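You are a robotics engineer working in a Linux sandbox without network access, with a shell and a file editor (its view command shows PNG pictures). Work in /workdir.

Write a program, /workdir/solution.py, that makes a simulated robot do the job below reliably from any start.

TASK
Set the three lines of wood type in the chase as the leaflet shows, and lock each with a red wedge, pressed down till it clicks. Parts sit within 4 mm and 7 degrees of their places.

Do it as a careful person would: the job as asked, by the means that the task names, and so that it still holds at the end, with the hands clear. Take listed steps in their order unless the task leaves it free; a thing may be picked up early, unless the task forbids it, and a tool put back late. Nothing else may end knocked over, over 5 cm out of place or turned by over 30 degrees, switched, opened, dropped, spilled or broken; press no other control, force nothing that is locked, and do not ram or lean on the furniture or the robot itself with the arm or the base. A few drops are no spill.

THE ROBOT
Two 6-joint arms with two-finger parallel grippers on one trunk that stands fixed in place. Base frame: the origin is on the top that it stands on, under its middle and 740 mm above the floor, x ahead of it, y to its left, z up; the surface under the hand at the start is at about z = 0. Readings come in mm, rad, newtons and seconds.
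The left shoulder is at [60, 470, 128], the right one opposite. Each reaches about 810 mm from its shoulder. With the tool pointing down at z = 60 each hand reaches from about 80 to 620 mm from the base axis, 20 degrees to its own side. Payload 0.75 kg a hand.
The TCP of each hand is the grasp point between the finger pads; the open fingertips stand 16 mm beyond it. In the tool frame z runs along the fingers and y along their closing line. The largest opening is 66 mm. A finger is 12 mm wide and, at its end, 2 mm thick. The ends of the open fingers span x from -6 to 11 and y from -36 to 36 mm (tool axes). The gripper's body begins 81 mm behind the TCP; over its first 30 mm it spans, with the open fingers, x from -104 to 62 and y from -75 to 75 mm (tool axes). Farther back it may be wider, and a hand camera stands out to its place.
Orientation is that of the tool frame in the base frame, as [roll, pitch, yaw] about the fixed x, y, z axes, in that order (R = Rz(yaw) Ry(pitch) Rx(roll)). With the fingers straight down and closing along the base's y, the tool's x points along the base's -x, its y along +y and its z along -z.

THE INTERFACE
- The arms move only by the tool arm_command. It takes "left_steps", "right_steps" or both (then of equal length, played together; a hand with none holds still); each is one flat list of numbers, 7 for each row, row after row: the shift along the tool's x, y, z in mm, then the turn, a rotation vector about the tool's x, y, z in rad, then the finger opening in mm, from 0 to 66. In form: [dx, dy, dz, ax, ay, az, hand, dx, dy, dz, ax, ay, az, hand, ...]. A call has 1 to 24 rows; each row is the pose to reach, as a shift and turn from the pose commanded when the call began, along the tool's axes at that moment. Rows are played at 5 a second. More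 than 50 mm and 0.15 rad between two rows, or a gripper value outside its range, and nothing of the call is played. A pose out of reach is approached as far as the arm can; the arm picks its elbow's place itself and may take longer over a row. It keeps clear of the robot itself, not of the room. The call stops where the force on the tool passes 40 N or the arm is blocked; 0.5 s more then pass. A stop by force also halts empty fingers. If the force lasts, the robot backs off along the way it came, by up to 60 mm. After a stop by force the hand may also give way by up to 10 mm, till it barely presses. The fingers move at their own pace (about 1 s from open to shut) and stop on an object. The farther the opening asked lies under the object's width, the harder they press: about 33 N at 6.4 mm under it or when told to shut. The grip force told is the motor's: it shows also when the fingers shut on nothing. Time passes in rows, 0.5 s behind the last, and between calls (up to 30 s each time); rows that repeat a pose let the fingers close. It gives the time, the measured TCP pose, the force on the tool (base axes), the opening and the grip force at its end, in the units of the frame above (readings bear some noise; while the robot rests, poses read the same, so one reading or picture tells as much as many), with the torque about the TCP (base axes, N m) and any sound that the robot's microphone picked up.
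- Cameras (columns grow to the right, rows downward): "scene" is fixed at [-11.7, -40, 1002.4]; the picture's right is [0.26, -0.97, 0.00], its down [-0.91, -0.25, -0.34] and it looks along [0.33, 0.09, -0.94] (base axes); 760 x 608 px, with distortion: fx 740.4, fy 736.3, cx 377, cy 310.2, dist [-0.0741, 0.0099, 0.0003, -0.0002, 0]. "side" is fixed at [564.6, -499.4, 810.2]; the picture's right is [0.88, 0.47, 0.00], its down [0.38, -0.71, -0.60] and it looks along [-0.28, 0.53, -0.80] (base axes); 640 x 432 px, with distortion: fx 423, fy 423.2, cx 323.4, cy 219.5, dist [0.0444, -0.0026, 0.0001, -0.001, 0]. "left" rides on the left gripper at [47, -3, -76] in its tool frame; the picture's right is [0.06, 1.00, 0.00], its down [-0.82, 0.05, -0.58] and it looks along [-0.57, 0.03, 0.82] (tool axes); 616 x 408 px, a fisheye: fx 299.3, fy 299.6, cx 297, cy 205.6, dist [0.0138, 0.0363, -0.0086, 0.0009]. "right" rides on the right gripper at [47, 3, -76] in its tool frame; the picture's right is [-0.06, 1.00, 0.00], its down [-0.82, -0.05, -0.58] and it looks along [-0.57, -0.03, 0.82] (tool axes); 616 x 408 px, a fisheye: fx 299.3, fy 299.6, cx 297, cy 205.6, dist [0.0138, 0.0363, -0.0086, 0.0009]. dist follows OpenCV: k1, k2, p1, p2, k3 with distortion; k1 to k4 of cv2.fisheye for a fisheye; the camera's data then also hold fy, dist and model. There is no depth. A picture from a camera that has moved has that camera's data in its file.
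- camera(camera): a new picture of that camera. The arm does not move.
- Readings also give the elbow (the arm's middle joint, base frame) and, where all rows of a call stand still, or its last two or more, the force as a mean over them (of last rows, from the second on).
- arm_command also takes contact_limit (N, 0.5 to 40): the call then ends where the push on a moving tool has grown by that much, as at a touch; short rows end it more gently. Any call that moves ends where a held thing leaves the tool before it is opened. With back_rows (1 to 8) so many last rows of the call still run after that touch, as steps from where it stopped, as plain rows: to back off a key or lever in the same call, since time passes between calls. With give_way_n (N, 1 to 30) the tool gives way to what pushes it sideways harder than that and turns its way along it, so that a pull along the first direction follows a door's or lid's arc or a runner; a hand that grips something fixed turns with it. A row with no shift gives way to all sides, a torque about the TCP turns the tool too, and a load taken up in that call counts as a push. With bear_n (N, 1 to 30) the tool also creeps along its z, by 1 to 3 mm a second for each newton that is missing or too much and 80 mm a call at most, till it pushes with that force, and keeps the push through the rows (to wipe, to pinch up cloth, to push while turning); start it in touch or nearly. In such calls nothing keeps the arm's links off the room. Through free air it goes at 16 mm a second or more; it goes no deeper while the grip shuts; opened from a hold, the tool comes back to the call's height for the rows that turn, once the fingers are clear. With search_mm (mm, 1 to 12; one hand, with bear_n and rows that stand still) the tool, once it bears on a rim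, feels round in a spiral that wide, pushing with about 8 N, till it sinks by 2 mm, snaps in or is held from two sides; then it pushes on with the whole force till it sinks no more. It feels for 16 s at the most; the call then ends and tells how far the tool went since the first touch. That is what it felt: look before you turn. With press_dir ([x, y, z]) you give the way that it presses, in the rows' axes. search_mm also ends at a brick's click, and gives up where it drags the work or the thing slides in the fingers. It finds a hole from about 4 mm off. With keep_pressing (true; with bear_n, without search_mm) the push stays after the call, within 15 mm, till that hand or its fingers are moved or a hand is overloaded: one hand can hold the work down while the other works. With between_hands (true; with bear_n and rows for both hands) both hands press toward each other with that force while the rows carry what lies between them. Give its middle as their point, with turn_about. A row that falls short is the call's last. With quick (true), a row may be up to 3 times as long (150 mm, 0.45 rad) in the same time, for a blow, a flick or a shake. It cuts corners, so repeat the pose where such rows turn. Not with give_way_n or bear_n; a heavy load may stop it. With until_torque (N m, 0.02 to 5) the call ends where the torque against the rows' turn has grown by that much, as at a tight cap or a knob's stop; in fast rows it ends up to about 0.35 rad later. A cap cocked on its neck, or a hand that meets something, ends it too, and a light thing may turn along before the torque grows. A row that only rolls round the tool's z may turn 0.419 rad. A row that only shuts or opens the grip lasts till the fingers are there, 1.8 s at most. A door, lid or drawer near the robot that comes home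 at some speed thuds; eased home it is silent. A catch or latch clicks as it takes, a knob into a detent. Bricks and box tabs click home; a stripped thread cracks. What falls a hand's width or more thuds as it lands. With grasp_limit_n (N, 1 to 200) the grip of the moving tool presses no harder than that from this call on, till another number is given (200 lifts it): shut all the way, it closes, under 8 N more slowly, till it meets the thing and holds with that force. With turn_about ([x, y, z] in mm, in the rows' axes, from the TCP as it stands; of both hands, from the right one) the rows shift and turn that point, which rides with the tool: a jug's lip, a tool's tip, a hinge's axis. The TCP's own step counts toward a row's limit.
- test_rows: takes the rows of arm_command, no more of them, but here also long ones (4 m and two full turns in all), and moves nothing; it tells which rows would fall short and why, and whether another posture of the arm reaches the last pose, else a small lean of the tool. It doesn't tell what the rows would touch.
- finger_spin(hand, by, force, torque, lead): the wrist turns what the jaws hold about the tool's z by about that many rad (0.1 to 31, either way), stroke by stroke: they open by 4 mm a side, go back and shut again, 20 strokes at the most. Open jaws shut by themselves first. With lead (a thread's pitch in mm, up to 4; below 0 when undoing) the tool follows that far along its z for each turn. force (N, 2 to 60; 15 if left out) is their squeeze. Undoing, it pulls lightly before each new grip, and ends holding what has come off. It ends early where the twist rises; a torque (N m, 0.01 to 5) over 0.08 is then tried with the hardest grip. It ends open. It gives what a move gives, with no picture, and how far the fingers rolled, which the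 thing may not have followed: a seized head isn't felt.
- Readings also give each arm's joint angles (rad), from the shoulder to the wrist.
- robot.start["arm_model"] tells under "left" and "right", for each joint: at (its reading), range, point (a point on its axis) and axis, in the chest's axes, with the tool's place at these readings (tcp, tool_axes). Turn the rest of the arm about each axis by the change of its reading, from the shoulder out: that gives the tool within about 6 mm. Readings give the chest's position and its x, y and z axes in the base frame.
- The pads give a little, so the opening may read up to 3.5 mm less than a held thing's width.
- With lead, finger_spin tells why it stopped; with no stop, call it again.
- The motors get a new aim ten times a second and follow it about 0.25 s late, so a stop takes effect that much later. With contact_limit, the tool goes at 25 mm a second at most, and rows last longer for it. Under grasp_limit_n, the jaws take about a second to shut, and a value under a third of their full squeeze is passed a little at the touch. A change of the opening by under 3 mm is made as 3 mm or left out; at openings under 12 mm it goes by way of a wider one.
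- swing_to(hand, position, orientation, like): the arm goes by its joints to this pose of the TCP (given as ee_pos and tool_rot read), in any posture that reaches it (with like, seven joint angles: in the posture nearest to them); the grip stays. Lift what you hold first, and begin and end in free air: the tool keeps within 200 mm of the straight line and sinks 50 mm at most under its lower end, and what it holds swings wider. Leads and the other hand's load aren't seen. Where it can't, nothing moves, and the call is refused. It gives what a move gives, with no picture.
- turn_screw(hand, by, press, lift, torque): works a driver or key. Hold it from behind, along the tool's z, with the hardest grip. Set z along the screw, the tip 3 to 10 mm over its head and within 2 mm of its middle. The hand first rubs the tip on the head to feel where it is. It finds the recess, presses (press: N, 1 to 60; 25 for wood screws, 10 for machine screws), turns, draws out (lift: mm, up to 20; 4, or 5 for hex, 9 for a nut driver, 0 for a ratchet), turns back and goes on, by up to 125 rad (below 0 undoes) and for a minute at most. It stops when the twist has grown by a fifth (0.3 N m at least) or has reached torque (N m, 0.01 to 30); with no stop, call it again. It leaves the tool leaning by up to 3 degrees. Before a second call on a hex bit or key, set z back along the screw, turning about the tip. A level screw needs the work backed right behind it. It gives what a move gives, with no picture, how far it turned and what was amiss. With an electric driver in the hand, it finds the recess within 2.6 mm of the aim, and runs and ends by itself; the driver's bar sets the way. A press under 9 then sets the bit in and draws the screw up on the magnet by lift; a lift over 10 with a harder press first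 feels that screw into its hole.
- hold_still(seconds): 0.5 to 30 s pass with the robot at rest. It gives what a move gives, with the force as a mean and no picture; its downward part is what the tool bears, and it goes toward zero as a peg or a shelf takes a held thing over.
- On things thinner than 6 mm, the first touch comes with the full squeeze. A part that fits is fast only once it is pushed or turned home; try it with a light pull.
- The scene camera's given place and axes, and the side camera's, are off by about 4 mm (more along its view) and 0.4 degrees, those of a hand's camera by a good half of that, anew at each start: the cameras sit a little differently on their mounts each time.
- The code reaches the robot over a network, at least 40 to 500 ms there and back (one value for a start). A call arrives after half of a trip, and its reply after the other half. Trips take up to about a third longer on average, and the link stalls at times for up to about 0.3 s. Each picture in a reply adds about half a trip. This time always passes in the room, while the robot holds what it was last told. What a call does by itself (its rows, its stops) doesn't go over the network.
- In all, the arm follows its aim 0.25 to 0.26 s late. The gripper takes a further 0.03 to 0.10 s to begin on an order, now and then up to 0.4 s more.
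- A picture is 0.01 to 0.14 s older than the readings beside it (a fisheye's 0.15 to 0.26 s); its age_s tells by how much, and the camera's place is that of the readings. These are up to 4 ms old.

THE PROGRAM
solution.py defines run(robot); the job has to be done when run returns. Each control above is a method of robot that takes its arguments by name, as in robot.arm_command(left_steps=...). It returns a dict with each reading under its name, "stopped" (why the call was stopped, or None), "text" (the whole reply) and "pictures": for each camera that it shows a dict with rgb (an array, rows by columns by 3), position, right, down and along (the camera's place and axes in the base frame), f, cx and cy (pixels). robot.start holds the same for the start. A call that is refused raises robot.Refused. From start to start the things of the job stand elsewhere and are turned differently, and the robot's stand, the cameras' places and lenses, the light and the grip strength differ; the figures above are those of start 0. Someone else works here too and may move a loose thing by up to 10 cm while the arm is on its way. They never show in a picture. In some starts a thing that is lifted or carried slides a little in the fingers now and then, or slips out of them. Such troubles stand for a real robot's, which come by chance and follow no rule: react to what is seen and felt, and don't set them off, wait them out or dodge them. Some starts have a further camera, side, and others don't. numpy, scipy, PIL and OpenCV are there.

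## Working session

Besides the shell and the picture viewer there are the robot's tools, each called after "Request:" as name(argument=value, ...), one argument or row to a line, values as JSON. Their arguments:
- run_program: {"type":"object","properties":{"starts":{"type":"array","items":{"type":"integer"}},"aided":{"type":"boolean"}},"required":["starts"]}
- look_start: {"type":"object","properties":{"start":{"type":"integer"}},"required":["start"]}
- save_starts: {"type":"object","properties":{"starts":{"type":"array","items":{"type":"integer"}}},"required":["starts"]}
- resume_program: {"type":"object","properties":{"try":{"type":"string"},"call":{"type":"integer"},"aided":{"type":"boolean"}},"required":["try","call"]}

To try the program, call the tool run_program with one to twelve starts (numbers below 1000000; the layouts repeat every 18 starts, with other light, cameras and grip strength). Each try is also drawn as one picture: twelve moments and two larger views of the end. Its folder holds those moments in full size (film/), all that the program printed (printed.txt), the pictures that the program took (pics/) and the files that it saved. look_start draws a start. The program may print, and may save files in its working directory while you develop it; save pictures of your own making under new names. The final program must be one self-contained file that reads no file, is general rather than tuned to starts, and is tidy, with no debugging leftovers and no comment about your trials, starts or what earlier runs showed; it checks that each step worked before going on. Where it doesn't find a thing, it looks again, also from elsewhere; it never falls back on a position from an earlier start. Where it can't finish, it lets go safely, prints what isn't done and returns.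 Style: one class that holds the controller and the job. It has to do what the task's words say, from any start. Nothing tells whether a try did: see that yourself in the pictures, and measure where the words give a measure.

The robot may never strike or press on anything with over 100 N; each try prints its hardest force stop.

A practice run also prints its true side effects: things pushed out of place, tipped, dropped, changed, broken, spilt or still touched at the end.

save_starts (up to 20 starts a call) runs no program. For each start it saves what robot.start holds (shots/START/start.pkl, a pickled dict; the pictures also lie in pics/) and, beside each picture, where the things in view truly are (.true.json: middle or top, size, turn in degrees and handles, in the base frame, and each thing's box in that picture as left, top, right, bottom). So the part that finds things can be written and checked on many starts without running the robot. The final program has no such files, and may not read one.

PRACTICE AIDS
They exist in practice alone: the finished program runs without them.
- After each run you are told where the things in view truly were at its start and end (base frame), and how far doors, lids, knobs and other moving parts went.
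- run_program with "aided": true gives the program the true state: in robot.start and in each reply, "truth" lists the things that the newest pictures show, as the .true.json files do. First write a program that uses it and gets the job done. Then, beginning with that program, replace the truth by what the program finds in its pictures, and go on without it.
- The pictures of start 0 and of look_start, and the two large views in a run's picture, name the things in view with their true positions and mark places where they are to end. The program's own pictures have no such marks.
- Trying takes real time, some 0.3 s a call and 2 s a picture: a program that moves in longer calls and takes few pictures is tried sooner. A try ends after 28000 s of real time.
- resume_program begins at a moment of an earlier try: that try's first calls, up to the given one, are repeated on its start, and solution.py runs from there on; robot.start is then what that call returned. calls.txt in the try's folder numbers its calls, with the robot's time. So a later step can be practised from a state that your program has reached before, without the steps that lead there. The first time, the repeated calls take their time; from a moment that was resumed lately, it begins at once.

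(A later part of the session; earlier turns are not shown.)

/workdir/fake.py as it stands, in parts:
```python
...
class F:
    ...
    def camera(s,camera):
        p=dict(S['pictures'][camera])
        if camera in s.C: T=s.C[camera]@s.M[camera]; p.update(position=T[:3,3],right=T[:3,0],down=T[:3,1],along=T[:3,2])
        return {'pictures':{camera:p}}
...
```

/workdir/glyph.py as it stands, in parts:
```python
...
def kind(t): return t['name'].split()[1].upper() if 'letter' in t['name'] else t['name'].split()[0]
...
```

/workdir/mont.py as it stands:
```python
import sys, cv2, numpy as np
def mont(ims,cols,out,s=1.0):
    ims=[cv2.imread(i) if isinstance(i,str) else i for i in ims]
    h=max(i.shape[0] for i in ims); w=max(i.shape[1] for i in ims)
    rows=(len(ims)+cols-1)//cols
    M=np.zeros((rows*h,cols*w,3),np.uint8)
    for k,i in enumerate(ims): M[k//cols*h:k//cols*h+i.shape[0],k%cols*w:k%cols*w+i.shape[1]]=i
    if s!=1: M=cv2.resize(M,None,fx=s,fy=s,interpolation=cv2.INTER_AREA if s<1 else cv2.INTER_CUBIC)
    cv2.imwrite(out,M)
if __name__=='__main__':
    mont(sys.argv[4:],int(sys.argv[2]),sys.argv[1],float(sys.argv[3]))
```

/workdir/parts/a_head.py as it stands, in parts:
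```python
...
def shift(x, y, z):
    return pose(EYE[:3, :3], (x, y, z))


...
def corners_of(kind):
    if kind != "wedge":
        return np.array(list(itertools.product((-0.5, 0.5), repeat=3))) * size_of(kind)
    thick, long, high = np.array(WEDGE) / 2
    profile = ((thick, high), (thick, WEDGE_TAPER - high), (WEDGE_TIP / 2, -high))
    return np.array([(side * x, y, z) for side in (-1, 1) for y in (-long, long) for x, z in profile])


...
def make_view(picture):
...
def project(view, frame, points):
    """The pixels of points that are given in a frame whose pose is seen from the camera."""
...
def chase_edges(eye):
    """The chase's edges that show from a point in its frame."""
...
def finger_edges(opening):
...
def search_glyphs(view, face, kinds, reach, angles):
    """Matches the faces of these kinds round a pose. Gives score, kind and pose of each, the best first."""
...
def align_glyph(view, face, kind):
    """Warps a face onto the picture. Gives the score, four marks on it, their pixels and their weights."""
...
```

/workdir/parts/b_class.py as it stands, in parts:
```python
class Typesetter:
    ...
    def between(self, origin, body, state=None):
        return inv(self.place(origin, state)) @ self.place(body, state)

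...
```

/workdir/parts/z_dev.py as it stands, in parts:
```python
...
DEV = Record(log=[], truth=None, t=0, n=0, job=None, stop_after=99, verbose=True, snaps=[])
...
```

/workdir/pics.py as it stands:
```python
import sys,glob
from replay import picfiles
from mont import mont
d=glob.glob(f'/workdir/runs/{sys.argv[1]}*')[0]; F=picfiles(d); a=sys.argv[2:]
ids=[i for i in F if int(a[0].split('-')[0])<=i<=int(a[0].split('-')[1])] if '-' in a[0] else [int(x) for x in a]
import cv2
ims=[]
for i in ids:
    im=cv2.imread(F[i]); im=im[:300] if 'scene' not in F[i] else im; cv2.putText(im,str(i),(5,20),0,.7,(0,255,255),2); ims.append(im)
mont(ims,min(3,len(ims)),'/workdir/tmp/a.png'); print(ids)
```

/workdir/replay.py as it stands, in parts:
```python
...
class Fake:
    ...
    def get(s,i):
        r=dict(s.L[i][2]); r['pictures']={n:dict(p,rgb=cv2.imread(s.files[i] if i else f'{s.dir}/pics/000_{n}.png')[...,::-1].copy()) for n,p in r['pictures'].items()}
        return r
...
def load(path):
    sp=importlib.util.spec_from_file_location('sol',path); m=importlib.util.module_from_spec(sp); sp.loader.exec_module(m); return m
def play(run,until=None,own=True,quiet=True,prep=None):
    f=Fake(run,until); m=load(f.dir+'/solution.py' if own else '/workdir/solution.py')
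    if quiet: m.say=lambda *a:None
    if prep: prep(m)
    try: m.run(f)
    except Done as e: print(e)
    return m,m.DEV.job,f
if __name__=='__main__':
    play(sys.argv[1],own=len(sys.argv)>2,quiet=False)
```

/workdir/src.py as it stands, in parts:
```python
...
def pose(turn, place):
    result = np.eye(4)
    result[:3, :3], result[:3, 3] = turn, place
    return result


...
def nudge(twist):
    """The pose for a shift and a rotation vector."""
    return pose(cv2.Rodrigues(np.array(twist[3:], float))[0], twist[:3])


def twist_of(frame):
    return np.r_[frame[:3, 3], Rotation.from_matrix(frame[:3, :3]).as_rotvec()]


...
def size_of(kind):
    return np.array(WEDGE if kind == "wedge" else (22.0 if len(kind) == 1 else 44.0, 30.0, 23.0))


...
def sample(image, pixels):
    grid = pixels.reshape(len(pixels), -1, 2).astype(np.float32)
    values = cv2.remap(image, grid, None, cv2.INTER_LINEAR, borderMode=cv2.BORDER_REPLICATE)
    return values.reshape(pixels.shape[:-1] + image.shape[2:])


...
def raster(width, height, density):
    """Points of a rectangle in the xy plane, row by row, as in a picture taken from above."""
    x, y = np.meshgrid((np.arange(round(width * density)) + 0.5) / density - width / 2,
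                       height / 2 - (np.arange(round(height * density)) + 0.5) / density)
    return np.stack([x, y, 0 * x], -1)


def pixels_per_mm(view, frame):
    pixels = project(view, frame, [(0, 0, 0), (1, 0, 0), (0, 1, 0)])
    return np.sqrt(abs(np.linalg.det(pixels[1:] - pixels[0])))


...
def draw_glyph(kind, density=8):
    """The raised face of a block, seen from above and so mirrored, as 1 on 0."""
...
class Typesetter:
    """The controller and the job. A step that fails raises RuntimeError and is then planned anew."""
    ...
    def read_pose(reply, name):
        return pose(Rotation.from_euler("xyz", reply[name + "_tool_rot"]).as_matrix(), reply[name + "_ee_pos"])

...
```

```bash
cd /workdir && cat runs/007_start2/printed.txt | cut -c1-260 | head -190
```

```text
[1 4s]     travel r [ 200. -430.  250.] err [-1.4 -1.4 -2.4]
[2 8s]     travel l [200. 430. 250.] err [ 1.2 -0.2 -1.2]
[4 8s]     look r   miss: dtool [ 0.4  0.1  0.3 -0.  -0.  -0. ] 
[5 13s]     travel r [305.  20. 146.] err [3.5 0.2 4.8]
[6 13s]     look r chase  miss: dtool [-2.9  1.4  1.7  2.2 -1.7  4.1] 
[7 18s]     travel r [317.  30. 108.] err [-0.9 -0.7 -7.7]
[8 18s]     look r chase  miss: dtool [ 0.5 -1.6 -1.  -0.7  0.6  0. ] 
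[9 22s]     travel r [312.  37.  88.] err [0.5 0.3 1.3]
[10 22s]     look r chase  miss: dtool [ 0.7 -1.  -0.4  0.2 -0.4  0.2] 
[12 30s]     travel r [316.  31.  88.] err [-0.8 -1.7 -0.4]
[13 30s]     look r chase  miss: dtool [-0.7 -0.2 -0.  -0.4  0.   0. ] 
[14 35s]     travel r [311.  30.  88.] err [ 0.4  0.7 -2.4]
[15 35s]     look r chase  miss: dtool [ 0.2 -0.8 -0.3 -0.2  0.2 -0.1] 
[15 35s] calibrated right fingers 4 mount [-4.4  2.3  1.4] off [  6.9   3.7   5.3 -42.  -14.5  60.9]
[16 39s]     travel r [ 191. -144.  180.] err [-0.5  0.2 -2.7]
[17 39s]     look r  wRP miss: dtool [-0.2  0.9 -3.9 -0.1 -0.1 -0. ] 
[18 44s]     travel r [ 270. -144.  180.] err [-1.5  0.4  4.2]
[19 44s]     look r  wRPfETU miss: dtool [-0.7  0.6  0.4  0.2  0.1  0. ] 
[20 48s]     travel r [ 350. -144.  180.] err [ 1.4 -1.  -0.2]
[21 48s]     look r  wPETUA miss: dtool [-0.7  0.1 -1.1 -0.1  0.   0.1] 
[22 53s]     travel r [ 430. -144.  180.] err [-0.4  0.2  3. ]
[23 53s]     look r  fTUAE miss: dtool [ 1.3 -0.1 -0.8 -0.   0.   0. ] 
[24 57s]     travel r [ 475. -129.  176.] err [-0.3  0.1 -3. ]
[25 57s]     look r  EC miss: dtool [ 0.5 -0.  -0.2 -0.2 -0.1  0. ] 
[26 62s]     travel r [ 510. -374.  180.] err [-0.3  0.  -6.6]
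[27 62s]     look r   miss: dtool [ 0.2 -0.2 -0.3 -0.  -0.  -0. ] 
[28 66s]     travel r [ 431. -374.  180.] err [0.4 1.1 1.2]
[29 66s]     look r  TC miss: dtool [ 0.9  1.9  1.8  0.1  0.  -0.1] 
[30 70s]     travel r [ 351. -374.  180.] err [ 0.4 -0.7 -0.9]
[31 70s]     look r  fAE miss: dtool [-0.4  0.2 -0.4  0.2  0.2  0. ] 
[32 74s]     travel r [ 271. -374.  180.] err [ 0.  -0.5  0.5]
[33 74s]     look r  wEAEC miss: dtool [-0.9  0.2 -0.3  0.1  0.1 -0.1] 
[34 79s]     travel r [ 193. -373.  180.] err [-1.3  0.8 -0.9]
[35 79s]     look r  EA miss: dtool [-0.2 -0.2  0.5 -0.   0.  -0. ] 
[35 79s] map wedge@[ 277. -180.   10.]4 R[ 1.  -0.5 -4.6 -0.3]2 P@[ 345. -134.   15.]3 flower[ 0.3 -0.3 -0.5 -0.3]3L E@[ 249. -272.   17.]4L T[-0.  -0.6 -0.6  0.6]4L U[ 0.9 -0.4 -0.5 -0.1]3L A[-0.1 -0.5 -0.4  0.4]5L E[ 0.  -1.  -0.5  0.3]4L C[ 0.4 -1.3 -0.4  0
[36 79s]     look l   miss: dtool [ 1.1  0.6  0.9  0.2 -0.3 -0.1] 
[37 84s]     travel r [ 200. -430.  250.] err [ 0.8 -1.8  1.7]
[38 88s]     travel l [306.  48. 146.] err [-0.6  2.2 -3.3]
[39 88s]     look l chase  miss: dtool [ 0.5  1.3  2.8 -0.   0.2  2.1] 
[40 92s]     travel l [309.  37. 107.] err [-1.  -1.1 -0.3]
[41 92s]     look l chase R miss:w dtool [ 1.2  1.   0.6  0.  -0.1 -0. ] 
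[42 97s]     travel l [312.  36.  88.] err [ 0.6 -0.2  0.1]
[43 97s]     look l chase  miss: dtool [-0.8  0.1  0.1 -0.2  0.2 -0.1] 
[45 104s]     travel l [314.  33.  88.] err [ 0.3 -0.6 -0.5]
[46 104s]     look l chase RP miss: dtool [ 2.1  0.3  0.3  0.3 -0.3 -0.1] 
[47 109s]     travel l [312.  32.  88.] err [-1.9  0.5  0.1]
[48 109s]     look l chase P miss: dtool [ 1.9 -2.   0.5 -0.  -0.8 -0. ] 
[48 109s] calibrated left fingers 4 mount [-0.4 -3.5 -3.6] off [ 5.   5.8  1.  -2.9 -1.5 36.4]
[50 117s]     travel l [191. 141. 179.] err [ 2.2  0.5 -0.1]
[51 117s]     look l  EL miss: dtool [ 0.5 -0.2 -2.3  0.2 -0.2 -0.1] 
[52 121s]     travel l [271. 141. 179.] err [ 0.  -0.3 -0.1]
[53 121s]     look l chase ELwlFT miss: dtool [ 1.7  0.3  2.9  0.1  0.2 -0.1] 
[54 126s]     travel l [351. 141. 179.] err [ 1.3  0.5 -0.4]
[55 126s]     look l chase FTRAG miss: dtool [ 0.4 -0.3 -0.2  0.1  0.1 -0. ] 
[56 132s]     travel l [431. 142. 179.] err [-1.9  0.6  5.9]
[57 132s]     look l chase FTAGw miss: dtool [ 0.8 -0.  -0.2 -0.1  0.1 -0. ] 
[58 137s]     travel l [474. 142. 175.] err [-0.3 -1.  -6.2]
[59 137s]     look l  Aw miss: dtool [ 0.7  0.3  0.7 -0.   0.1 -0.1] 
[60 141s]     travel l [510. 372. 179.] err [ 0.6  0.4 -2.5]
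[61 141s]     look l   miss: dtool [-0.6 -0.2  0.2 -0.1  0.  -0.1] 
[62 146s]     travel l [431. 372. 179.] err [-0.4 -1.2 -1.3]
[63 146s]     look l  AGwE miss: dtool [-0.  -0.6 -0.9  0.3 -0.  -0.3] 
[64 150s]     travel l [351. 372. 179.] err [ 0.5 -0.5 -0.3]
[65 150s]     look l  wFTRGE miss: dtool [ 0.  -0.  -0.6 -0.1  0.1 -0.1] 
[66 155s]     travel l [271. 372. 179.] err [ 0.4  1.9 -0.8]
[67 155s]     look l  ELwlFRE miss: dtool [-0.3 -0.   0.  -0.   0.2 -0.2] 
[68 160s]     travel l [191. 371. 179.] err [-0.5 -0.2 -0.4]
[69 160s]     look l  Ll miss: dtool [ 0.3 -0.2  0.5  0.  -0.1 -0.2] 
[69 160s] map wedge@[ 276. -180.   10.]4 R[-0.2 -0.7 -3.  -0.7]2 P@[ 344. -134.   15.]3 flower[-0.7 -0.6 -0.5 -0.3]3L E@[ 248. -272.   17.]4L T[-1.  -0.8 -0.6  0.7]4L U[-0.1 -0.7 -0.6 -0.1]3L A[-1.1 -0.6 -0.4  0.4]5L E[-0.9 -1.2 -0.5  0.3]4L C[-0.6 -1.5 -0.4  
[69 160s] FILL 1 T
[69 160s]   pick left T [370. 272.  17.] up 1.0 lean 0
[71 168s]     travel l [369. 275.  58.] err [ 1.2 -0.   2.8]
[72 168s]     look l  LFTRA miss: dtool [-0.4 -1.5  0.7 -0.2 -0.1 -0.1] 
[73 171s]     move  err [-0.6  0.9  0.1] F [ 1.5 -0.1  2.5] w 42.1
[74 173s]   held w 28.8 [-0.3 -0.  -0.8  0.  -0.4 -0. ]
[76 183s]     travel l [259.  87.  67.] err [ 1.8 -0.   0.3]
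[77 183s]     look l chase T miss: dtool [ 1.6 -0.7  0.8  0.1 -0.1 -0.1] ('hand', array([ 2. , -0. ,  1.6, -0.2, -0.9, -0.6]))
[78 185s]     move  err [ 0.1 -0.3 -1.1] F [ 1.2 -2.2  2.3] w 28.8
[79 187s]     move  err [0.7 0.1 0.6] F [-0.6 -2.5  2. ] w 28.8
[80 187s]     look l chase T miss: dtool [ 1.7 -0.8  0.4  0.1 -0.  -0.1] ('hand', array([ 0.3, -0. ,  0.4,  0. , -0.8, -0.1]))
[81 189s]     move  err [ 1.  -1.2 -0.1] F [ 1.2 -0.6  2.2] w 28.8
[82 190s]     move  err [ 0.1 -0.3  1.9] F [ 4.1 -6.4 -2.5] w 28.8
[83 191s]     move  err [-1.9  1.2 -1.2] F [ 1.5 -1.7  2.4] w 28.8
[84 192s]     move  err [ 0.3  1.  -0.7] F [-2.2  4.7 -0.4] w 28.8
[85 194s]     move T err [ 1.2 -0.2  1.3] F [ 0.6 -0.7  4.2] w 28.8
[86 195s]     move T err [ 0.8 -1.3  2.4] F [ 3.2 -8.  -1. ] w 28.8
[89 199s]     move  err [0.2 0.1 1. ] F [-0.8  1.4 -3.9] w 37.8
[90 199s]     look l chase T miss: dtool [ 1.6 -0.7  0.2  0.1 -0.  -0.1] 
[90 199s]   placed T [ 0.8  0.1  0.5  0.1 -0.1  0.5] True chase [312.8  34.3] 94.4
[90 199s] FILL 1 E
[90 199s]   pick left E [228. 160.  11.] up 1.0 lean 0
[92 208s]     travel l [229. 162.  58.] err [ 0.4  1.3 -0.6]
[93 208s]     look l chase EL miss: dtool [-0.3 -0.7 -0.  -0.1  0.2 -0.1] 
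[94 210s]     move  err [ 0.1 -2.3  0.4] F [ 0.5 -1.   2.6] w 41.8
[95 211s]     move  err [ 1.1  1.  -1. ] F [ 2.7 -5.2  0. ] w 41.8
[96 213s]   held w 28.8 [-1.4  0.   1.2  0.   0.  -0. ]
[98 222s]     travel l [261.  64.  65.] err [-1.1  0.6  1.9]
[99 222s]     look l chase wET miss: dtool [ 1.5 -0.6  1.  -0.  -0.1  0. ] ('hand', array([ 1.8, -0. ,  1.3, -0.6, -1.7, -0. ]))
[100 223s]     move  err [-1.  -0.  -0.9] F [-0.5 -1.1  2.7] w 28.8
[101 225s]     move  err [ 1.3 -0.4 -0.1] F [-0.4 -1.   2.7] w 28.8
[102 225s]     look l chase ET miss: dtool [ 1.3 -0.8  0.4  0.2 -0.  -0.1] ('hand', array([ 0.2, -0. ,  0.2, -0.3, -0.8,  0.1]))
[103 226s]     move  err [-1.1 -0.4  1.6] F [ 2.7 -5.2 -1.6] w 28.8
[104 228s]     move  err [ 0.1  0.8 -1.8] F [-0.7  2.9  0.5] w 28.8
[105 229s]     move  err [0.8 0.1 0.8] F [-1.2  1.2 -3.2] w 28.8
[106 230s]     move  err [-1.  -1.2  0.8] F [ 4.3 -8.1 -0.8] w 28.8
[107 232s]     move T err [1.4 0.3 0.6] F [-1.3  2.3  8.6] w 28.8
[108 234s]     move T err [ 0.9 -1.3  2.1] F [  4.7 -10.2  -0.3] w 28.8
[111 237s]     move  err [ 1.3  1.  -0.2] F [ 0.7  0.8 -4.3] w 37.8
[112 237s]     look l chase ET miss: dtool [ 1.5 -0.6  0.4  0.2 -0.1 -0.1] 
[112 237s]   placed E [-0.1  0.1 -0.7 -0.4 -0.5  0.2] True chase [312.6  34.8] 94.5
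[112 237s] FILL 1 A
[112 237s]   pick right A [ 322. -306.   18.] up 1.0 lean 0
[113 243s]     travel l [200. 430. 250.] err [ 1.3  0.8 -2.4]
[114 249s]     travel r [ 322. -309.   58.] err [ 0.3 -1.1 -0.1]
[115 249s]     look r  EAEC miss: dtool [ 1.2 -0.4 -0.8 -0.2  0.2  0.1] 
[116 252s]     move  err [-0.9  0.3  0.3] F [ 0.4 -0.1  2.1] w 42.1
[117 253s]     move  err [ 0.3 -0.3 -1.3] F [ 0.4 -0.2  3. ] w 42.1
[118 254s]     move  err [-1.9 -0.8  0.3] F [ 1.9  1.5 -4.9] w 42.1
[119 255s]     move  err [1.2 0.7 1. ] F [-0.4  0.3 -0.4] w 42.1
[120 257s]   held w 28.8 [ 0.2  0.  -1.  -0.   0.5 -0. ]
[122 267s]     travel r [262.  50.  67.] err [ 3.3 -1.1 -2.9]
[123 267s]     look r chase T miss:Aw dtool [-1.6 -0.8 -0.8 -0.2 -0.1 -0.1] ('hand', array([ 0., -0.,  0., -0., -0.,  0.]))
[124 269s]     move  err [-1.   0.4 -0.9] F [ 5.1 13.5  0.5] w 28.8
[125 270s]     move  err [0.4 1.1 1.6] F [0.  1.6 3. ] w 28.8
[126 270s]     look r chase T miss:A dtool [-0.8 -0.7 -0.3 -0.3 -0.   0.1] ('hand', array([-0., -0.,  0., -0., -0.,  0.]))
[127 272s]     move  err [-0.3 -0.2 -0.2] F [ 4.7 13.5  0.2] w 28.8
[128 274s]     move T err [-0.  -0.2 -0.1] F [-0.7  1.1  2.1] w 28.8
[129 275s]     move T err [ 0.3 -2.5  0.4] F [ -6.9 -16.9   1.2] w 28.8
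[132 279s]     move  err [-0.9  0.3 -2.5] F [ 1.3  0.9 -3. ] w 37.8
[133 279s]     look r chase AEwT miss: dtool [-1.1 -1.  -0.5 -0.2 -0.1  0.1] 
[133 279s]   placed A [-0.2 -0.7 -0.5  0.3  0.8  0.3] True chase [312.4  34.3] 94.4
[133 279s] FILL 1 R
[133 279s]   pick right R [ 274. -136.   15.] up 1.0 lean 0
[135 290s]     travel r [ 274. -139.   58.] err [0.1 0.2 2. ]
[136 290s]     look r  wREU miss: dtool [ 0.7 -0.2 -0.8  0.1  0.   0.1] 
[137 293s]     move  err [ 1.1 -1.6 -0.9] F [0.7 0.5 2.9] w 41.8
[138 294s]     move  err [-1.   0.1 -0.1] F [-3.  -5.9  0.3] w 41.8
[139 296s]   held w 28.8 [ 1.  -0.  -0.6 -0.  -0.3  0. ]
[141 306s]     travel r [264.  26.  67.] err [ 1.1 -0.   0.6]
[142 306s]     look r chase ET miss:Rw dtool [-1.3 -0.8 -0.3 -0.1 -0.2 -0. ] ('hand', array([-0.,  0.,  0., -0., -0.,  0.]))
[143 308s]     move  err [ 1.  -0.3  1.4] F [1.2 4.  1.8] w 28.8
[144 309s]     move  err [-0.5  0.4 -1.7] F [0.  1.3 3.1] w 28.8
[145 309s]    forget wedge [301. 198.  11.]
[145 309s]     look r chase ET miss:R dtool [-0.9 -0.7 -0.  -0.3 -0.  -0.1] ('hand', array([0., 0., 0., 0., 0., 0.]))
[146 311s]     move  err [-0.9 -0.  -2.6] F [ 4.5  9.5 -2. ] w 28.8
[147 312s]     move  err [-0.4 -0.6 -1.4] F [ 1.4  3.  -3.1] w 28.8
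[148 313s]     move  err [0.6 0.6 1.1] F [ 0.3  0.6 -3.1] w 28.8
[149 314s]     move  err [-0.1 -0.2  1.4] F [ 0.7  1.6 -0.6] w 28.8
[150 316s]     move T err [0.2 0.5 1.9] F [0.1 1.1 2.3] w 28.8
[151 318s]     move T err [ 0.1 -0.6  1.5] F [ -4.7 -13.1   0.6] w 28.8
[154 322s]     move  err [ 0.1 -0.1  0.4] F [ 0.4  0.1 -4.1] w 37.8
[155 322s]     look r chase RAETw miss: dtool [-1.1 -0.9  0.2 -0.1 -0.1  0. ] 
[155 322s]   placed R [ 0.4 -0.1 -2.4 -0.1  0.8  0.5] True chase [312.1  34.2] 94.3
[155 322s] FILL 1 leaf
[155 322s]   pick left leaf [289. 380.  17.] up 1.0 lean 10
[157 329s]     travel r [ 200. -430.  250.] err [ 0.9 -2.  -4.7]
[159 339s]     travel l [283. 380.  58.] err [-0.6 -0.5 -0.3]
[160 339s]     look l  Llw miss: dtool [ 0.  -1.5  1.2 -0.  -0.2 -0.1] 
[161 342s]     move  err [ 0.2 -1.3 -0.2] F [0.6 0.8 3. ] w 41.8
[162 344s]   held w 28.8 [-0.1  0.   0.3 -0.   0.2 -0. ]
[164 352s]     travel l [266. -14.  66.] err [ 0.6  0.8 -3.2]
[165 352s]     look l chase wRl miss: dtool [ 1.9 -1.6  0.2  0.  -0.2  0.1] ('hand', array([ 1.2,  0. ,  2.2, -0.1, -5.7,  0.4]))
[166 354s]     move  err [1.2 1.3 1.9] F [  4.6 -10.8  -0.2] w 28.8
[167 355s]     move  err [-0.7 -1.  -0.8] F [ 1.6 -1.5  2.7] w 28.8
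[168 355s]     look l chase wRl miss: dtool [ 1.4 -1.  -0.   0.2 -0.1  0. ] ('hand', array([ 0.6,  0. ,  0.9, -0.1, -1.7,  0.1]))
[169 357s]     move  err [1.6 1.5 1. ] F [ 2.5 -7.7 -1.1] w 28.8
[170 358s]     move  err [ 0.9 -1.1 -0.5] F [-4.2  8.7 -1.2] w 28.8
[171 360s]     move  err [-1.   0.4  1. ] F [  3.9 -10.3   0.7] w 28.8
[172 361s]     move  err [-1.   0.7 -1. ] F [-4.   8.3 -1.4] w 28.8
[173 363s]     move T err [ 1.3 -1.1  3.8] F [-0.1 -0.8  8.1] w 28.8
[174 364s]     move T err [ 1.1 -3.1  4.3] F [ 2.6 -8.8  1.3] w 28.8
[177 368s]     move  err [ 0.8  0.  -0.6] F [-0.8  0.7 -3. ] w 37.8
[178 368s]     look l chase wRl miss: dtool [ 1.5 -1.1  0.2  0.1 -0.2  0.1] 
[178 368s]   placed leaf [-1.3  0.2  0.4 -0.2 -0.7 -0.1] True chase [312.6  33.9] 94.5
[178 368s] FILL 2 flower
[178 368s]   pick right flower [ 371. -221.   18.] up 1.0 lean 10
[179 375s]     travel l [200. 430. 250.] err [-0.4  0.4 -2.1]
[180 379s]     travel r [ 373. -216.   58.] err [0.3 2.3 3. ]
[181 379s]     look r  wfUC miss: dtool [-0.1 -0.1 -0.1 -0.2 -0.3 -0.1] 
[182 382s]     move  err [-1.8 -1.5 -1.5] F [-2.2 -1.9  1.1] w 41.8
[183 383s]     move  err [0.  0.4 0.2] F [-5.1 -4.8  0.3] w 41.8
[184 385s]   held w 28.8 [-1.3 -0.  -1.1 -0.   0.2 -0. ]
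[186 394s]     travel r [309.  76.  67.] err [-0.1 -0.2 -2.2]
[187 394s]     look r chase T miss:f dtool [-0.1 -1.2 -0.3 -0.2  0.2 -0.2] ('hand', array([ 0.,  0., -0., -0.,  0.,  0.]))
[188 396s]     move  err [1.1 0.4 0.8] F [-0.8 -1.4  1.2] w 28.8
[189 396s]     look r chase T miss:f dtool [ 0.6 -0.6 -0.3  0.   0.  -0. ] ('hand', array([ 0.,  0., -0., -0., -0.,  0.]))
[190 398s]     move  err [ 0.6 -1.3 -2.1] F [ 5.7 14.6 -0.6] w 28.8
[191 399s]     move  err [0.8 0.5 2.5] F [-4.1 -8.  -0.1] w 28.8
[192 400s]     move  err [-0.9  0.2 -2.4] F [ 6.1 13.4  0.4] w 28.8
[193 401s]     move  err [-0.9  0.1  0.6] F [ 7.2 14.2 -0.6] w 28.8
```

```bash
cd /workdir && cat > t5.py <<'EOF'
import pickle,sys,numpy as np
from replay import load
m=load('src.py'); np.set_printoptions(precision=2,suppress=True,linewidth=200)
L=pickle.load(open(f'runs/{sys.argv[1]}/log.pkl','rb'))
last=L[0][2]
def cam(p): return m.pose(np.array([p['right'],p['down'],p['along']]).T,p['position'])
M={}
for n in ('left','right'):
    M[n]=m.inv(m.Typesetter.read_pose(last,n))@cam(last['pictures'][n]); print(n,M[n][:3,3])
k=0
for i,(name,kw,r) in enumerate(L[1:],1):
    if name=='arm_command': last=r
    elif kw['camera'] in M:
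        n=kw['camera']; T=m.Typesetter.read_pose(last,n); d=m.twist_of(m.inv(T)@cam(r['pictures'][n])@m.inv(M[n]))
        k+=1
        if k%4==0: print(i,n,d[:3],d[3:]*1e3)
print(L[5][2]['text']); print(L[6][2]['text'])
EOF
python3 t5.py 007_start2; python3 pics.py 007_start2 77 123 126 142 187 133
```

```text
left [ 46.64  -1.57 -76.1 ]
right [ 46.9    3.68 -75.37]
10 right [-0.51 -1.85 -0.29] [-1.26 -3.29  0.7 ]
19 right [ 0.09  0.1  -0.07] [ 1.28 -0.96  0.81]
27 right [ 0.24 -0.16 -0.28] [-0.4  -0.58 -0.17]
35 right [-0.21  0.19  0.22] [-1.65  0.3  -0.77]
43 left [-0.73 -0.77  0.36] [-1.27 -0.86 -2.63]
53 left [0.46 0.18 0.4 ] [ 0.8  -0.41 -2.09]
61 left [-0.57 -0.19  0.23] [-1.    0.32 -2.28]
69 left [ 0.41 -0.06  0.14] [-0.35 -0.75 -0.9 ]
90 left [ 1.59 -0.69  0.06] [ 0.31 -0.62 -1.76]
112 left [ 1.53 -0.93  0.28] [ 1.49 -2.72 -1.45]
133 right [-1.06 -0.96 -0.84] [-2.79 -3.38  0.26]
155 right [-1.26 -0.81 -0.16] [-2.03 -2.43  0.66]
178 left [ 1.04 -0.8   0.18] [ 0.41 -1.1  -0.57]
199 right [ 0.9  -0.74 -0.07] [ 0.65 -2.9   0.79]
222 left [ 1.24 -0.86 -0.01] [ 0.16 -2.34 -1.15]
time: 13.4
left_ee_pos: [200.8, 430.1, 248.0]
left_tool_rot: [-3.131, -0.003, 3.142]
left_ft_force: [2.9, -1.5, 2.3]
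left_ft_torque: [0.11, 0.09, 0.03]
left_gripper_width: 65.9
left_grip_force: 0.0
left_joint angles: [0.258, -0.703, 0.0, 2.1, 0.012, 1.747, 0.26]
left_elbow: [-84.1, 507.9, 394.9]
right_ee_pos: [308.3, 20.7, 151.1]
right_tool_rot: [-3.126, 0.009, -2.341]
right_ft_force: [5.7, 11.3, 2.9]
right_ft_torque: [-0.14, 0.09, 0.0]
right_gripper_width: 65.9
right_grip_force: 0.0
right_joint angles: [1.108, 0.785, 0.0, 0.609, -0.017, 1.745, 0.304]
right_elbow: [173.0, -242.8, 298.1]
right joints allow a turn about the tool's z of: [2.618, -3.316]
chest position: [0.1, -0.0, 128.0]
chest axes: [[1.0, 0.0, 0.0], [0.0, 1.0, 0.0], [0.0, 0.0, 1.0]]
taken
[77, 123, 126, 142, 187, 133]
```

View /workdir/tmp/a.png

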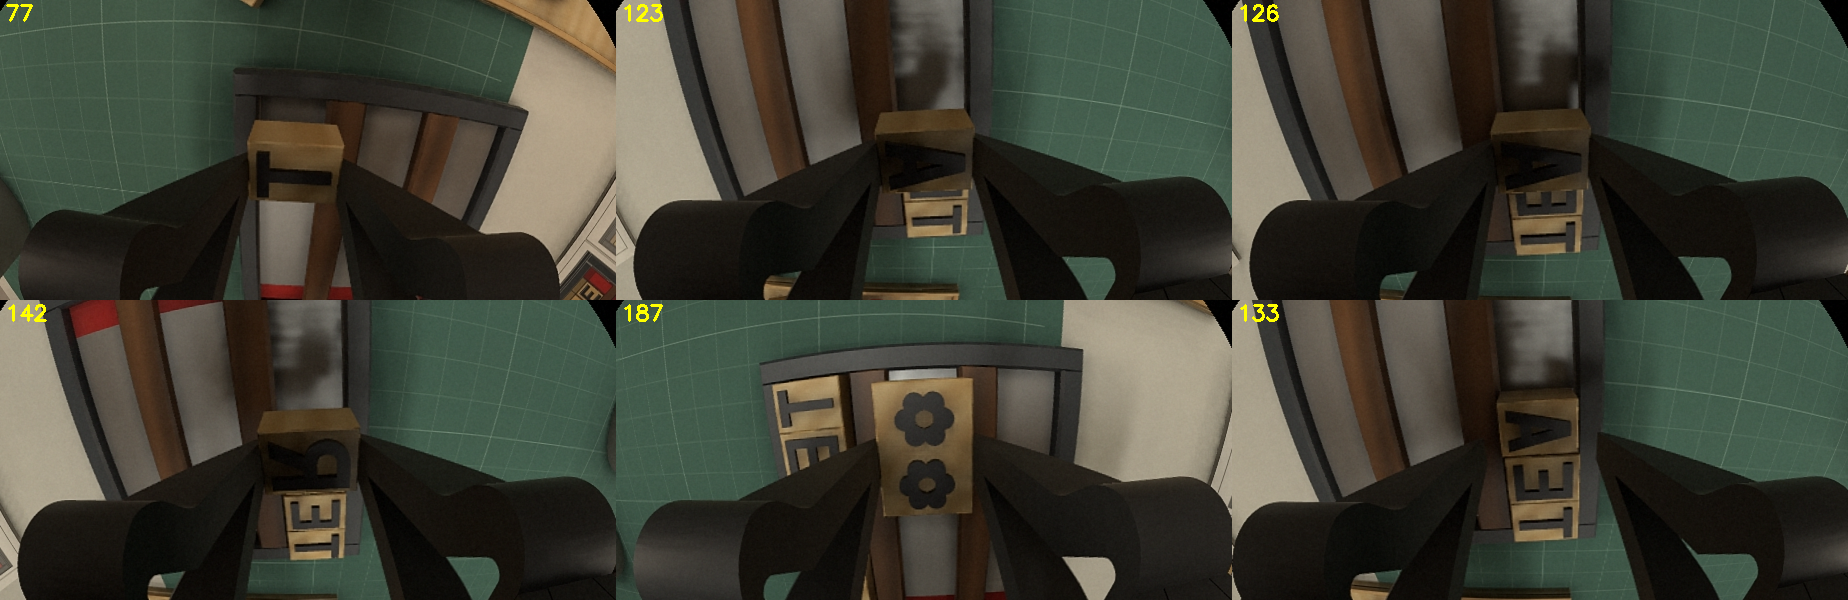

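```bash
cd /workdir && cat > t5.py <<'EOF'
import pickle,sys,numpy as np
from replay import load
from scipy.optimize import least_squares
m=load('src.py'); np.set_printoptions(precision=2,suppress=True,linewidth=200)
def cam(p): return m.pose(m.Rotation.from_matrix(np.array([p['right'],p['down'],p['along']]).T).as_matrix(),p['position'])
for run in sys.argv[1:]:
  L=pickle.load(open(f'runs/{run}/log.pkl','rb'))
  for n in ('left','right'):
    last=L[0][2]; P=[]
    M=m.inv(m.Typesetter.read_pose(last,n))@cam(last['pictures'][n])
    for i,(name,kw,r) in enumerate(L[1:],1):
        if name=='arm_command': last=r
        elif kw['camera']==n: P.append((m.Typesetter.read_pose(last,n),cam(r['pictures'][n])))
    def res(x):
        return np.array([m.twist_of(m.inv(T)@m.nudge(x[:6])@C@m.inv(M@m.nudge(x[6:])))*[1,1,1,1e3,1e3,1e3] for T,C in P]).ravel()
    f=least_squares(res,np.zeros(12),loss='soft_l1',x_scale='jac'); R=res(f.x).reshape(-1,6)
    print(run,n,len(P),'B',f.x[:3],f.x[3:6]*1e3,'M',(M@m.nudge(f.x[6:]))[:3,3],'rms',R.std(0),'max',abs(R).max(0))
# reading vs FK of the joints; repeated readings at rest
L=pickle.load(open(f'runs/{sys.argv[1]}/log.pkl','rb'))
for i in (5,7,9,12,14,16,18): r=L[i][2]; print(r['left_ee_pos'],r['left_tool_rot'],r['left_joint angles'])
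EOF
python3 t5.py 007_start2 007_start3
```

```text
007_start2 left 32 B [-0.05 -1.22  0.37] [-0.08 -1.43  0.02] M [ 47.04  -2.8  -76.42] rms [0.16 0.13 0.21 0.57 0.58 0.69] max [0.42 0.3  0.55 1.12 1.44 1.55]
007_start2 right 28 B [ 0.3  -1.01  0.2 ] [ 0.38 -1.63  0.6 ] M [ 47.03   2.82 -76.04] rms [0.18 0.14 0.27 0.62 0.56 0.61] max [0.33 0.38 0.72 1.42 1.14 1.28]
007_start3 left 27 B [-0.07 -0.52  0.76] [ 0.39  1.88 -0.59] M [ 46.95  -2.76 -75.91] rms [0.16 0.18 0.3  0.56 0.51 0.65] max [0.41 0.41 0.72 1.2  1.42 1.4 ]
007_start3 right 74 B [ 0.14 -0.26  1.01] [0.79 1.71 0.04] M [ 46.95   2.8  -75.78] rms [0.18 0.18 0.41 0.67 0.66 0.62] max [0.81 0.63 2.92 3.04 2.53 1.5 ]
[200.8, 430.1, 248.0] [-3.131, -0.003, 3.142] [0.258, -0.703, 0.0, 2.1, 0.012, 1.747, 0.26]
[200.6, 430.2, 247.8] [-3.129, -0.003, 3.142] [0.258, -0.705, 0.0, 2.1, 0.012, 1.747, 0.26]
[200.5, 430.3, 247.6] [-3.129, -0.003, -3.14] [0.258, -0.705, 0.0, 2.101, 0.012, 1.747, 0.26]
[200.4, 430.3, 247.6] [-3.129, -0.002, -3.14] [0.258, -0.707, 0.0, 2.101, 0.012, 1.747, 0.26]
[200.3, 430.3, 247.6] [-3.129, -0.002, -3.14] [0.258, -0.709, 0.0, 2.101, 0.012, 1.745, 0.26]
[200.2, 430.3, 247.6] [-3.129, 0.0, -3.14] [0.257, -0.709, 0.0, 2.101, 0.014, 1.745, 0.26]
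[200.2, 430.3, 247.7] [-3.128, 0.0, -3.14] [0.257, -0.709, 0.0, 2.101, 0.014, 1.745, 0.26]
```

```bash
cd /workdir && cat > t6.py <<'EOF'
import sys,numpy as np,cv2
from replay import play
from mont import mont
def draw(m,job,arm,img):
    view=m.make_view(img); im=np.ascontiguousarray(img['rgb'][...,::-1]); im=cv2.resize(im,None,fx=2,fy=2)
    for p in job.parts:
        F=job.between(arm.camera,p)
        if F[2,3]<10 or np.linalg.norm(F[:3,3])>330: continue
        C=m.corners_of(p.kind); px=m.project(view,F,C)*2+.5
        for i in range(len(C)):
            for j in range(i):
                if (abs(C[i]-C[j])>1e-6).sum()==1: cv2.line(im,tuple(px[i].round().astype(int)),tuple(px[j].round().astype(int)),(0,255,0) if p.sighted else (0,0,255),1)
        cv2.putText(im,p.kind[:2],tuple(px[0].astype(int)),0,.5,(255,255,0),1)
    E=m.chase_edges(job.between(job.chase,arm.camera)[:3,3])
    for q in m.project(view,job.between(arm.camera,job.chase),E[:,:3])*2+.5: cv2.circle(im,tuple(q.round().astype(int)),1,(255,255,0),-1)
    for q in m.project(view,job.between(arm.camera,arm.tool),m.finger_edges(arm.width)[:,:3])*2+.5: cv2.circle(im,tuple(q.round().astype(int)),1,(0,255,255),-1)
    return im
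def overlay(run,ids,own=True,crop=(0,520,250,950),hook=None):
    ims=[]
    def prep(m):
        f=m.Typesetter.look
        def g(self,arm,**k):
            v=f(self,arm,**k)
            if m.DEV.n in ids:
                pic=self.robot.r.get(m.DEV.n)['pictures'][arm.name]
                im=draw(m,self,arm,pic)[crop[0]:crop[1],crop[2]:crop[3]].copy(); cv2.putText(im,str(m.DEV.n),(5,20),0,.7,(0,255,255),2); ims.append(im)
                if hook: hook(m,self,arm,v)
            return v
        m.Typesetter.look=g
    r=play(run,max(ids),own,True,prep)
    mont(ims,min(3,len(ims)),'/workdir/tmp/a.png'); return r
if __name__=='__main__':
    def hook(m,job,arm,v):
        if arm.held:
            p=arm.held; face=job.between(arm.camera,p)@m.shift(0,0,m.FACE)
            s,_,f=m.search_glyphs(v,face,(p.kind,),8,(-.12,0,.12))[0]; a=m.align_glyph(v,f,p.kind)
            print(m.DEV.n,p.kind,'search',s,m.twist_of(m.inv(face)@f),'align',a.score,'mount',job.state[arm.camera.index][:3],job.between(arm.tool,p)[:3,3])
    overlay(sys.argv[1],[int(a) for a in sys.argv[2:]],hook=hook)
EOF
time python3 t6.py 007_start2 77 123 142 165 187 189
```

```text
77 T search 0.9141709804534912 [-0. -0.  0. -0. -0. -0.] align 0.873755667687727 mount [-0.4 -3.5 -3.6] [ 5.4  0.  15.9]
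123 A search 0.7395508289337158 [ 1.  0.  0. -0.  0. -0.] align 0.7438617235125492 mount [-4.4  2.3  1.4] [ 2.7  0.  17.8]
142 R search 0.5997281074523926 [0. 0. 0. 0. 0. 0.] align 0.6585184328489473 mount [-4.4  2.3  1.4] [ 2.1  0.  17.3]
165 leaf search 0.9381897449493408 [ 0.  0.  0.  0. -0.  0.] align 0.9073524252482361 mount [-0.3 -3.5 -3.6] [ 3.9 -0.  15.3]
187 flower search 0.7633325457572937 [-1. -0.  0.  0. -0. -0.] align 0.7175464387015651 mount [-4.4  2.3  1.4] [ 3.6  0.  18.6]
189 flower search 0.7556486129760742 [-1. -0.  0. -0. -0.  0.] align 0.7086852917952208 mount [-4.4  2.3  1.4] [ 3.6  0.  18.6]
end
real	0m45.565s
user	1m5.980s
sys	0m0.247s
```

View /workdir/tmp/a.png

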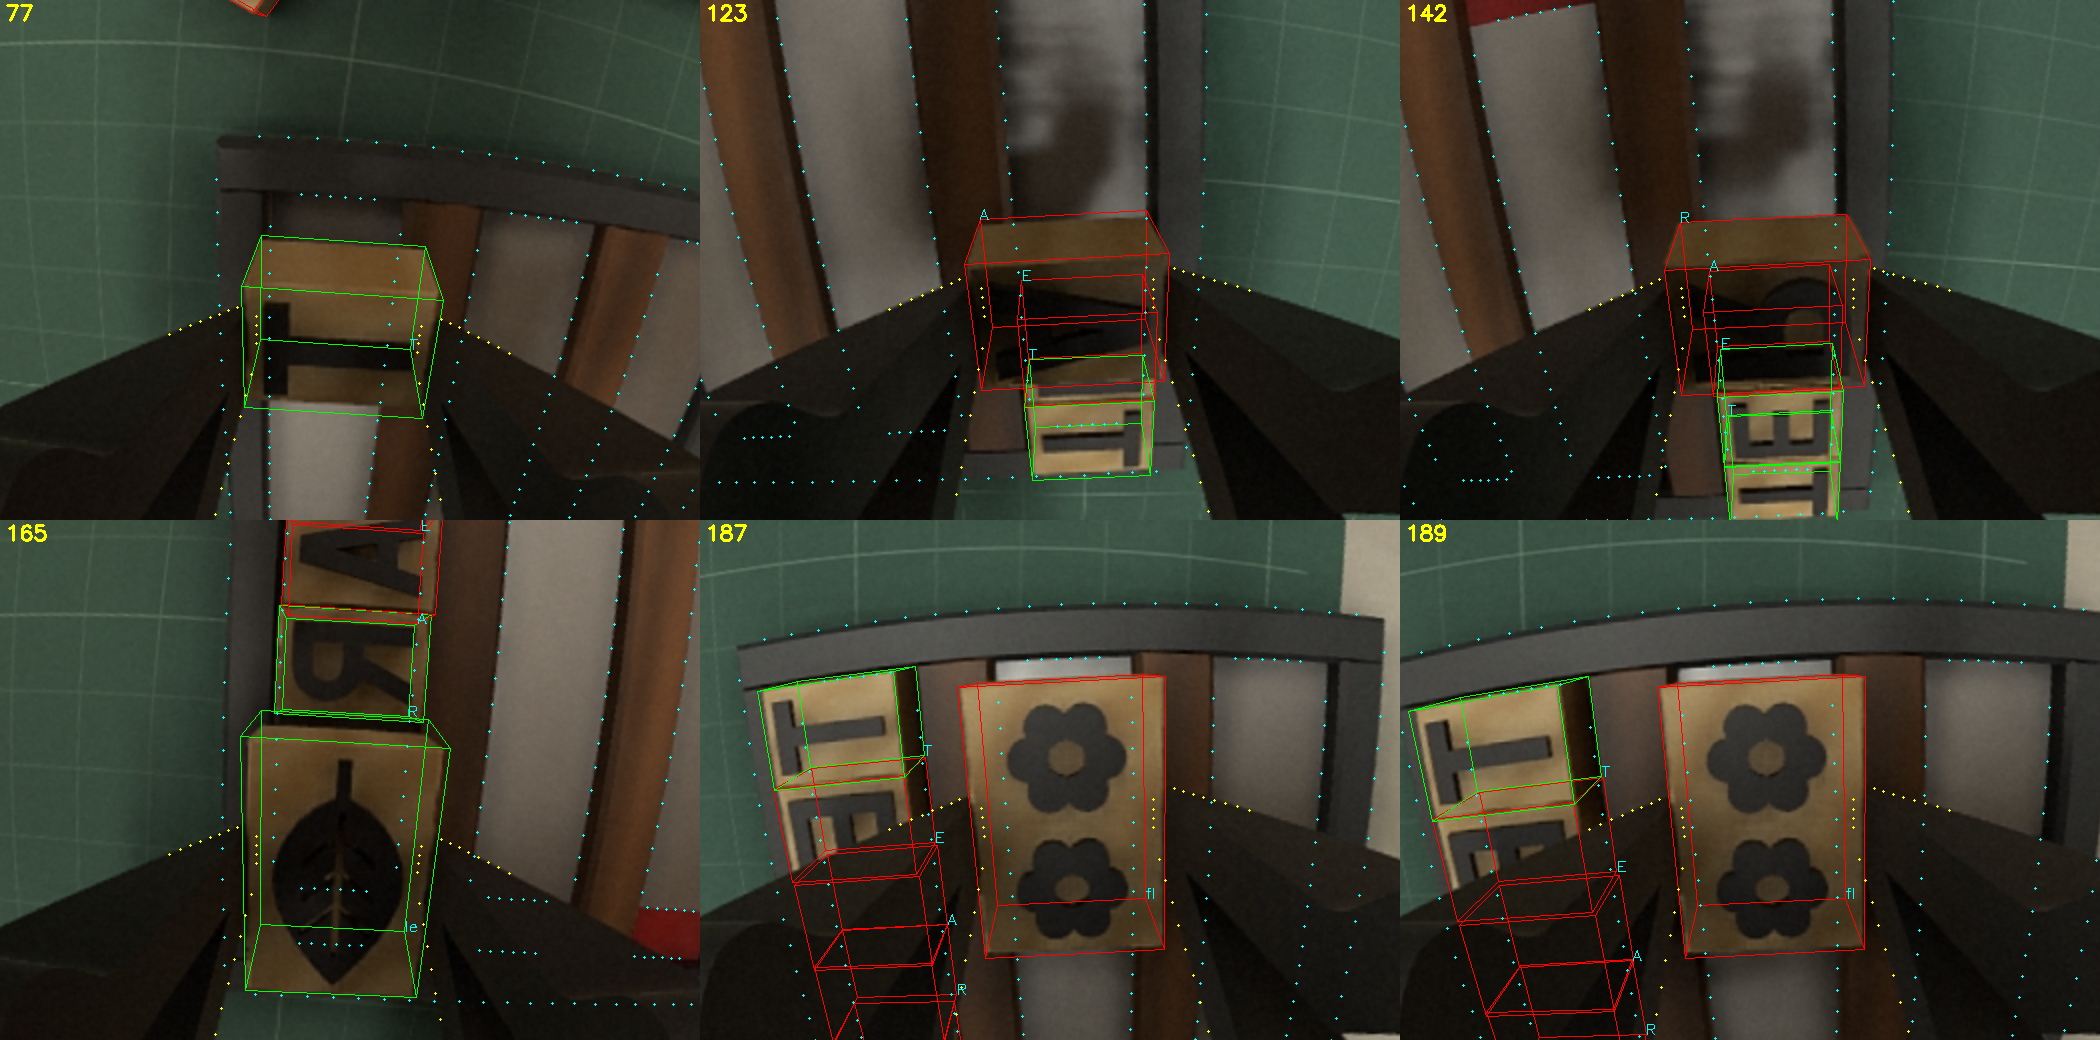

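```bash
cd /workdir && cat > t7.py <<'EOF'
import sys,numpy as np,cv2,pickle
from replay import play
out=[]
for run in sys.argv[1:]:
    def prep(m):
        f=m.Typesetter.look
        def g(self,arm,**k):
            v=f(self,arm,**k)
            for p in self.parts:
                if p.kind!='wedge' and (p.sighted or p.expected):
                    out.append(dict(run=run,n=m.DEV.n,arm=arm.name,kind=p.kind,face=self.between(arm.camera,p)@m.shift(0,0,m.FACE),sighted=p.sighted,held=arm.held is p,seen=p.seen,inchase=p.parent is self.chase))
            return v
        m.Typesetter.look=g
    play(run,None,True,True,prep)
pickle.dump(out,open('tmp/faces_%s.pkl'%sys.argv[1],'wb')); print(len(out))
EOF
export OMP_NUM_THREADS=1 OPENBLAS_NUM_THREADS=1; (python3 t7.py 007_start2 & python3 t7.py 007_start3; wait)
```

```text
Stopped: dev stop
Not done: the L of line 2.
Not done: the U of line 2.
Not done: the E of line 2.
Not done: the C of line 3.
Not done: the R of line 3.
Not done: the E of line 3.
Not done: the A of line 3.
Not done: the T of line 3.
Not done: the E of line 3.
Not done: the wedge of line 1.
Not done: the wedge of line 2.
Not done: the wedge of line 3.
140
Stopped: the G of line 2 could not be set: the G is not where it was
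Not done: the G of line 2.
Not done: the L of line 2.
Not done: the U of line 2.
Not done: the E of line 2.
Not done: the C of line 3.
Not done: the R of line 3.
Not done: the E of line 3.
Not done: the A of line 3.
Not done: the T of line 3.
Not done: the E of line 3.
Not done: the wedge of line 1.
Not done: the wedge of line 2.
Not done: the wedge of line 3.
220
```

```bash
cd /workdir && cat > t8.py <<'EOF'
import sys,numpy as np,cv2,pickle,glob
from replay import load,Fake
from mont import mont
m=load('src.py')
def samples():
    S=[]
    for f in sorted(glob.glob('tmp/faces_*.pkl')):
        D=pickle.load(open(f,'rb')); F=Fake(D[0]['run']); cache={}
        for d in D:
            if d['n'] not in cache: cache={d['n']:m.make_view(F.get(d['n'])['pictures'][d['arm']])}
            d['view']=cache[d['n']]; S.append(d)
    return S
if __name__=='__main__':
    S=samples(); ims=[]
    for kind in m.GLYPHS:
        Q=[d for d in S if d['kind']==kind and d['sighted']]
        for d in Q:
            eye=m.inv(d['face'])[:3,3]; d['q']=m.pixels_per_mm(d['view'],d['face'])*(eye[2]/m.norm(eye))**3
        Q.sort(key=lambda d:-d['q'])
        for d in Q[:2]:
            w=m.size_of(kind)[0]; g=m.raster(w+2,32,10)+(0,0,.75)
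            im=m.sample(d['view'].image,m.project(d['view'],d['face'],g))[...,::-1]; im=np.clip(im*200/np.percentile(im,97),0,255).astype(np.uint8).copy()
            t=cv2.copyMakeBorder(m.draw_glyph(kind,10).astype(np.uint8),10,10,10,10,cv2.BORDER_CONSTANT)
            cv2.drawContours(im,cv2.findContours(t,cv2.RETR_LIST,cv2.CHAIN_APPROX_NONE)[0],-1,(0,255,0),1)
            cv2.putText(im,'%.1f'%d['q'],(2,14),0,.5,(255,255,0),1); ims.append(im)
    a=[i for i in ims if i.shape[1]<300]; b=[i for i in ims if i.shape[1]>300]
    rows=[np.hstack(a[:8]),np.hstack(a[8:16]),np.hstack(a[16:]+b[:2]),np.hstack(b[2:])]; W=max(r.shape[1] for r in rows)
    cv2.imwrite('tmp/a.png',np.vstack([np.pad(r,((0,0),(0,W-r.shape[1]),(0,0))) for r in rows]))
EOF
python3 t8.py
```

```text
(no output)
```

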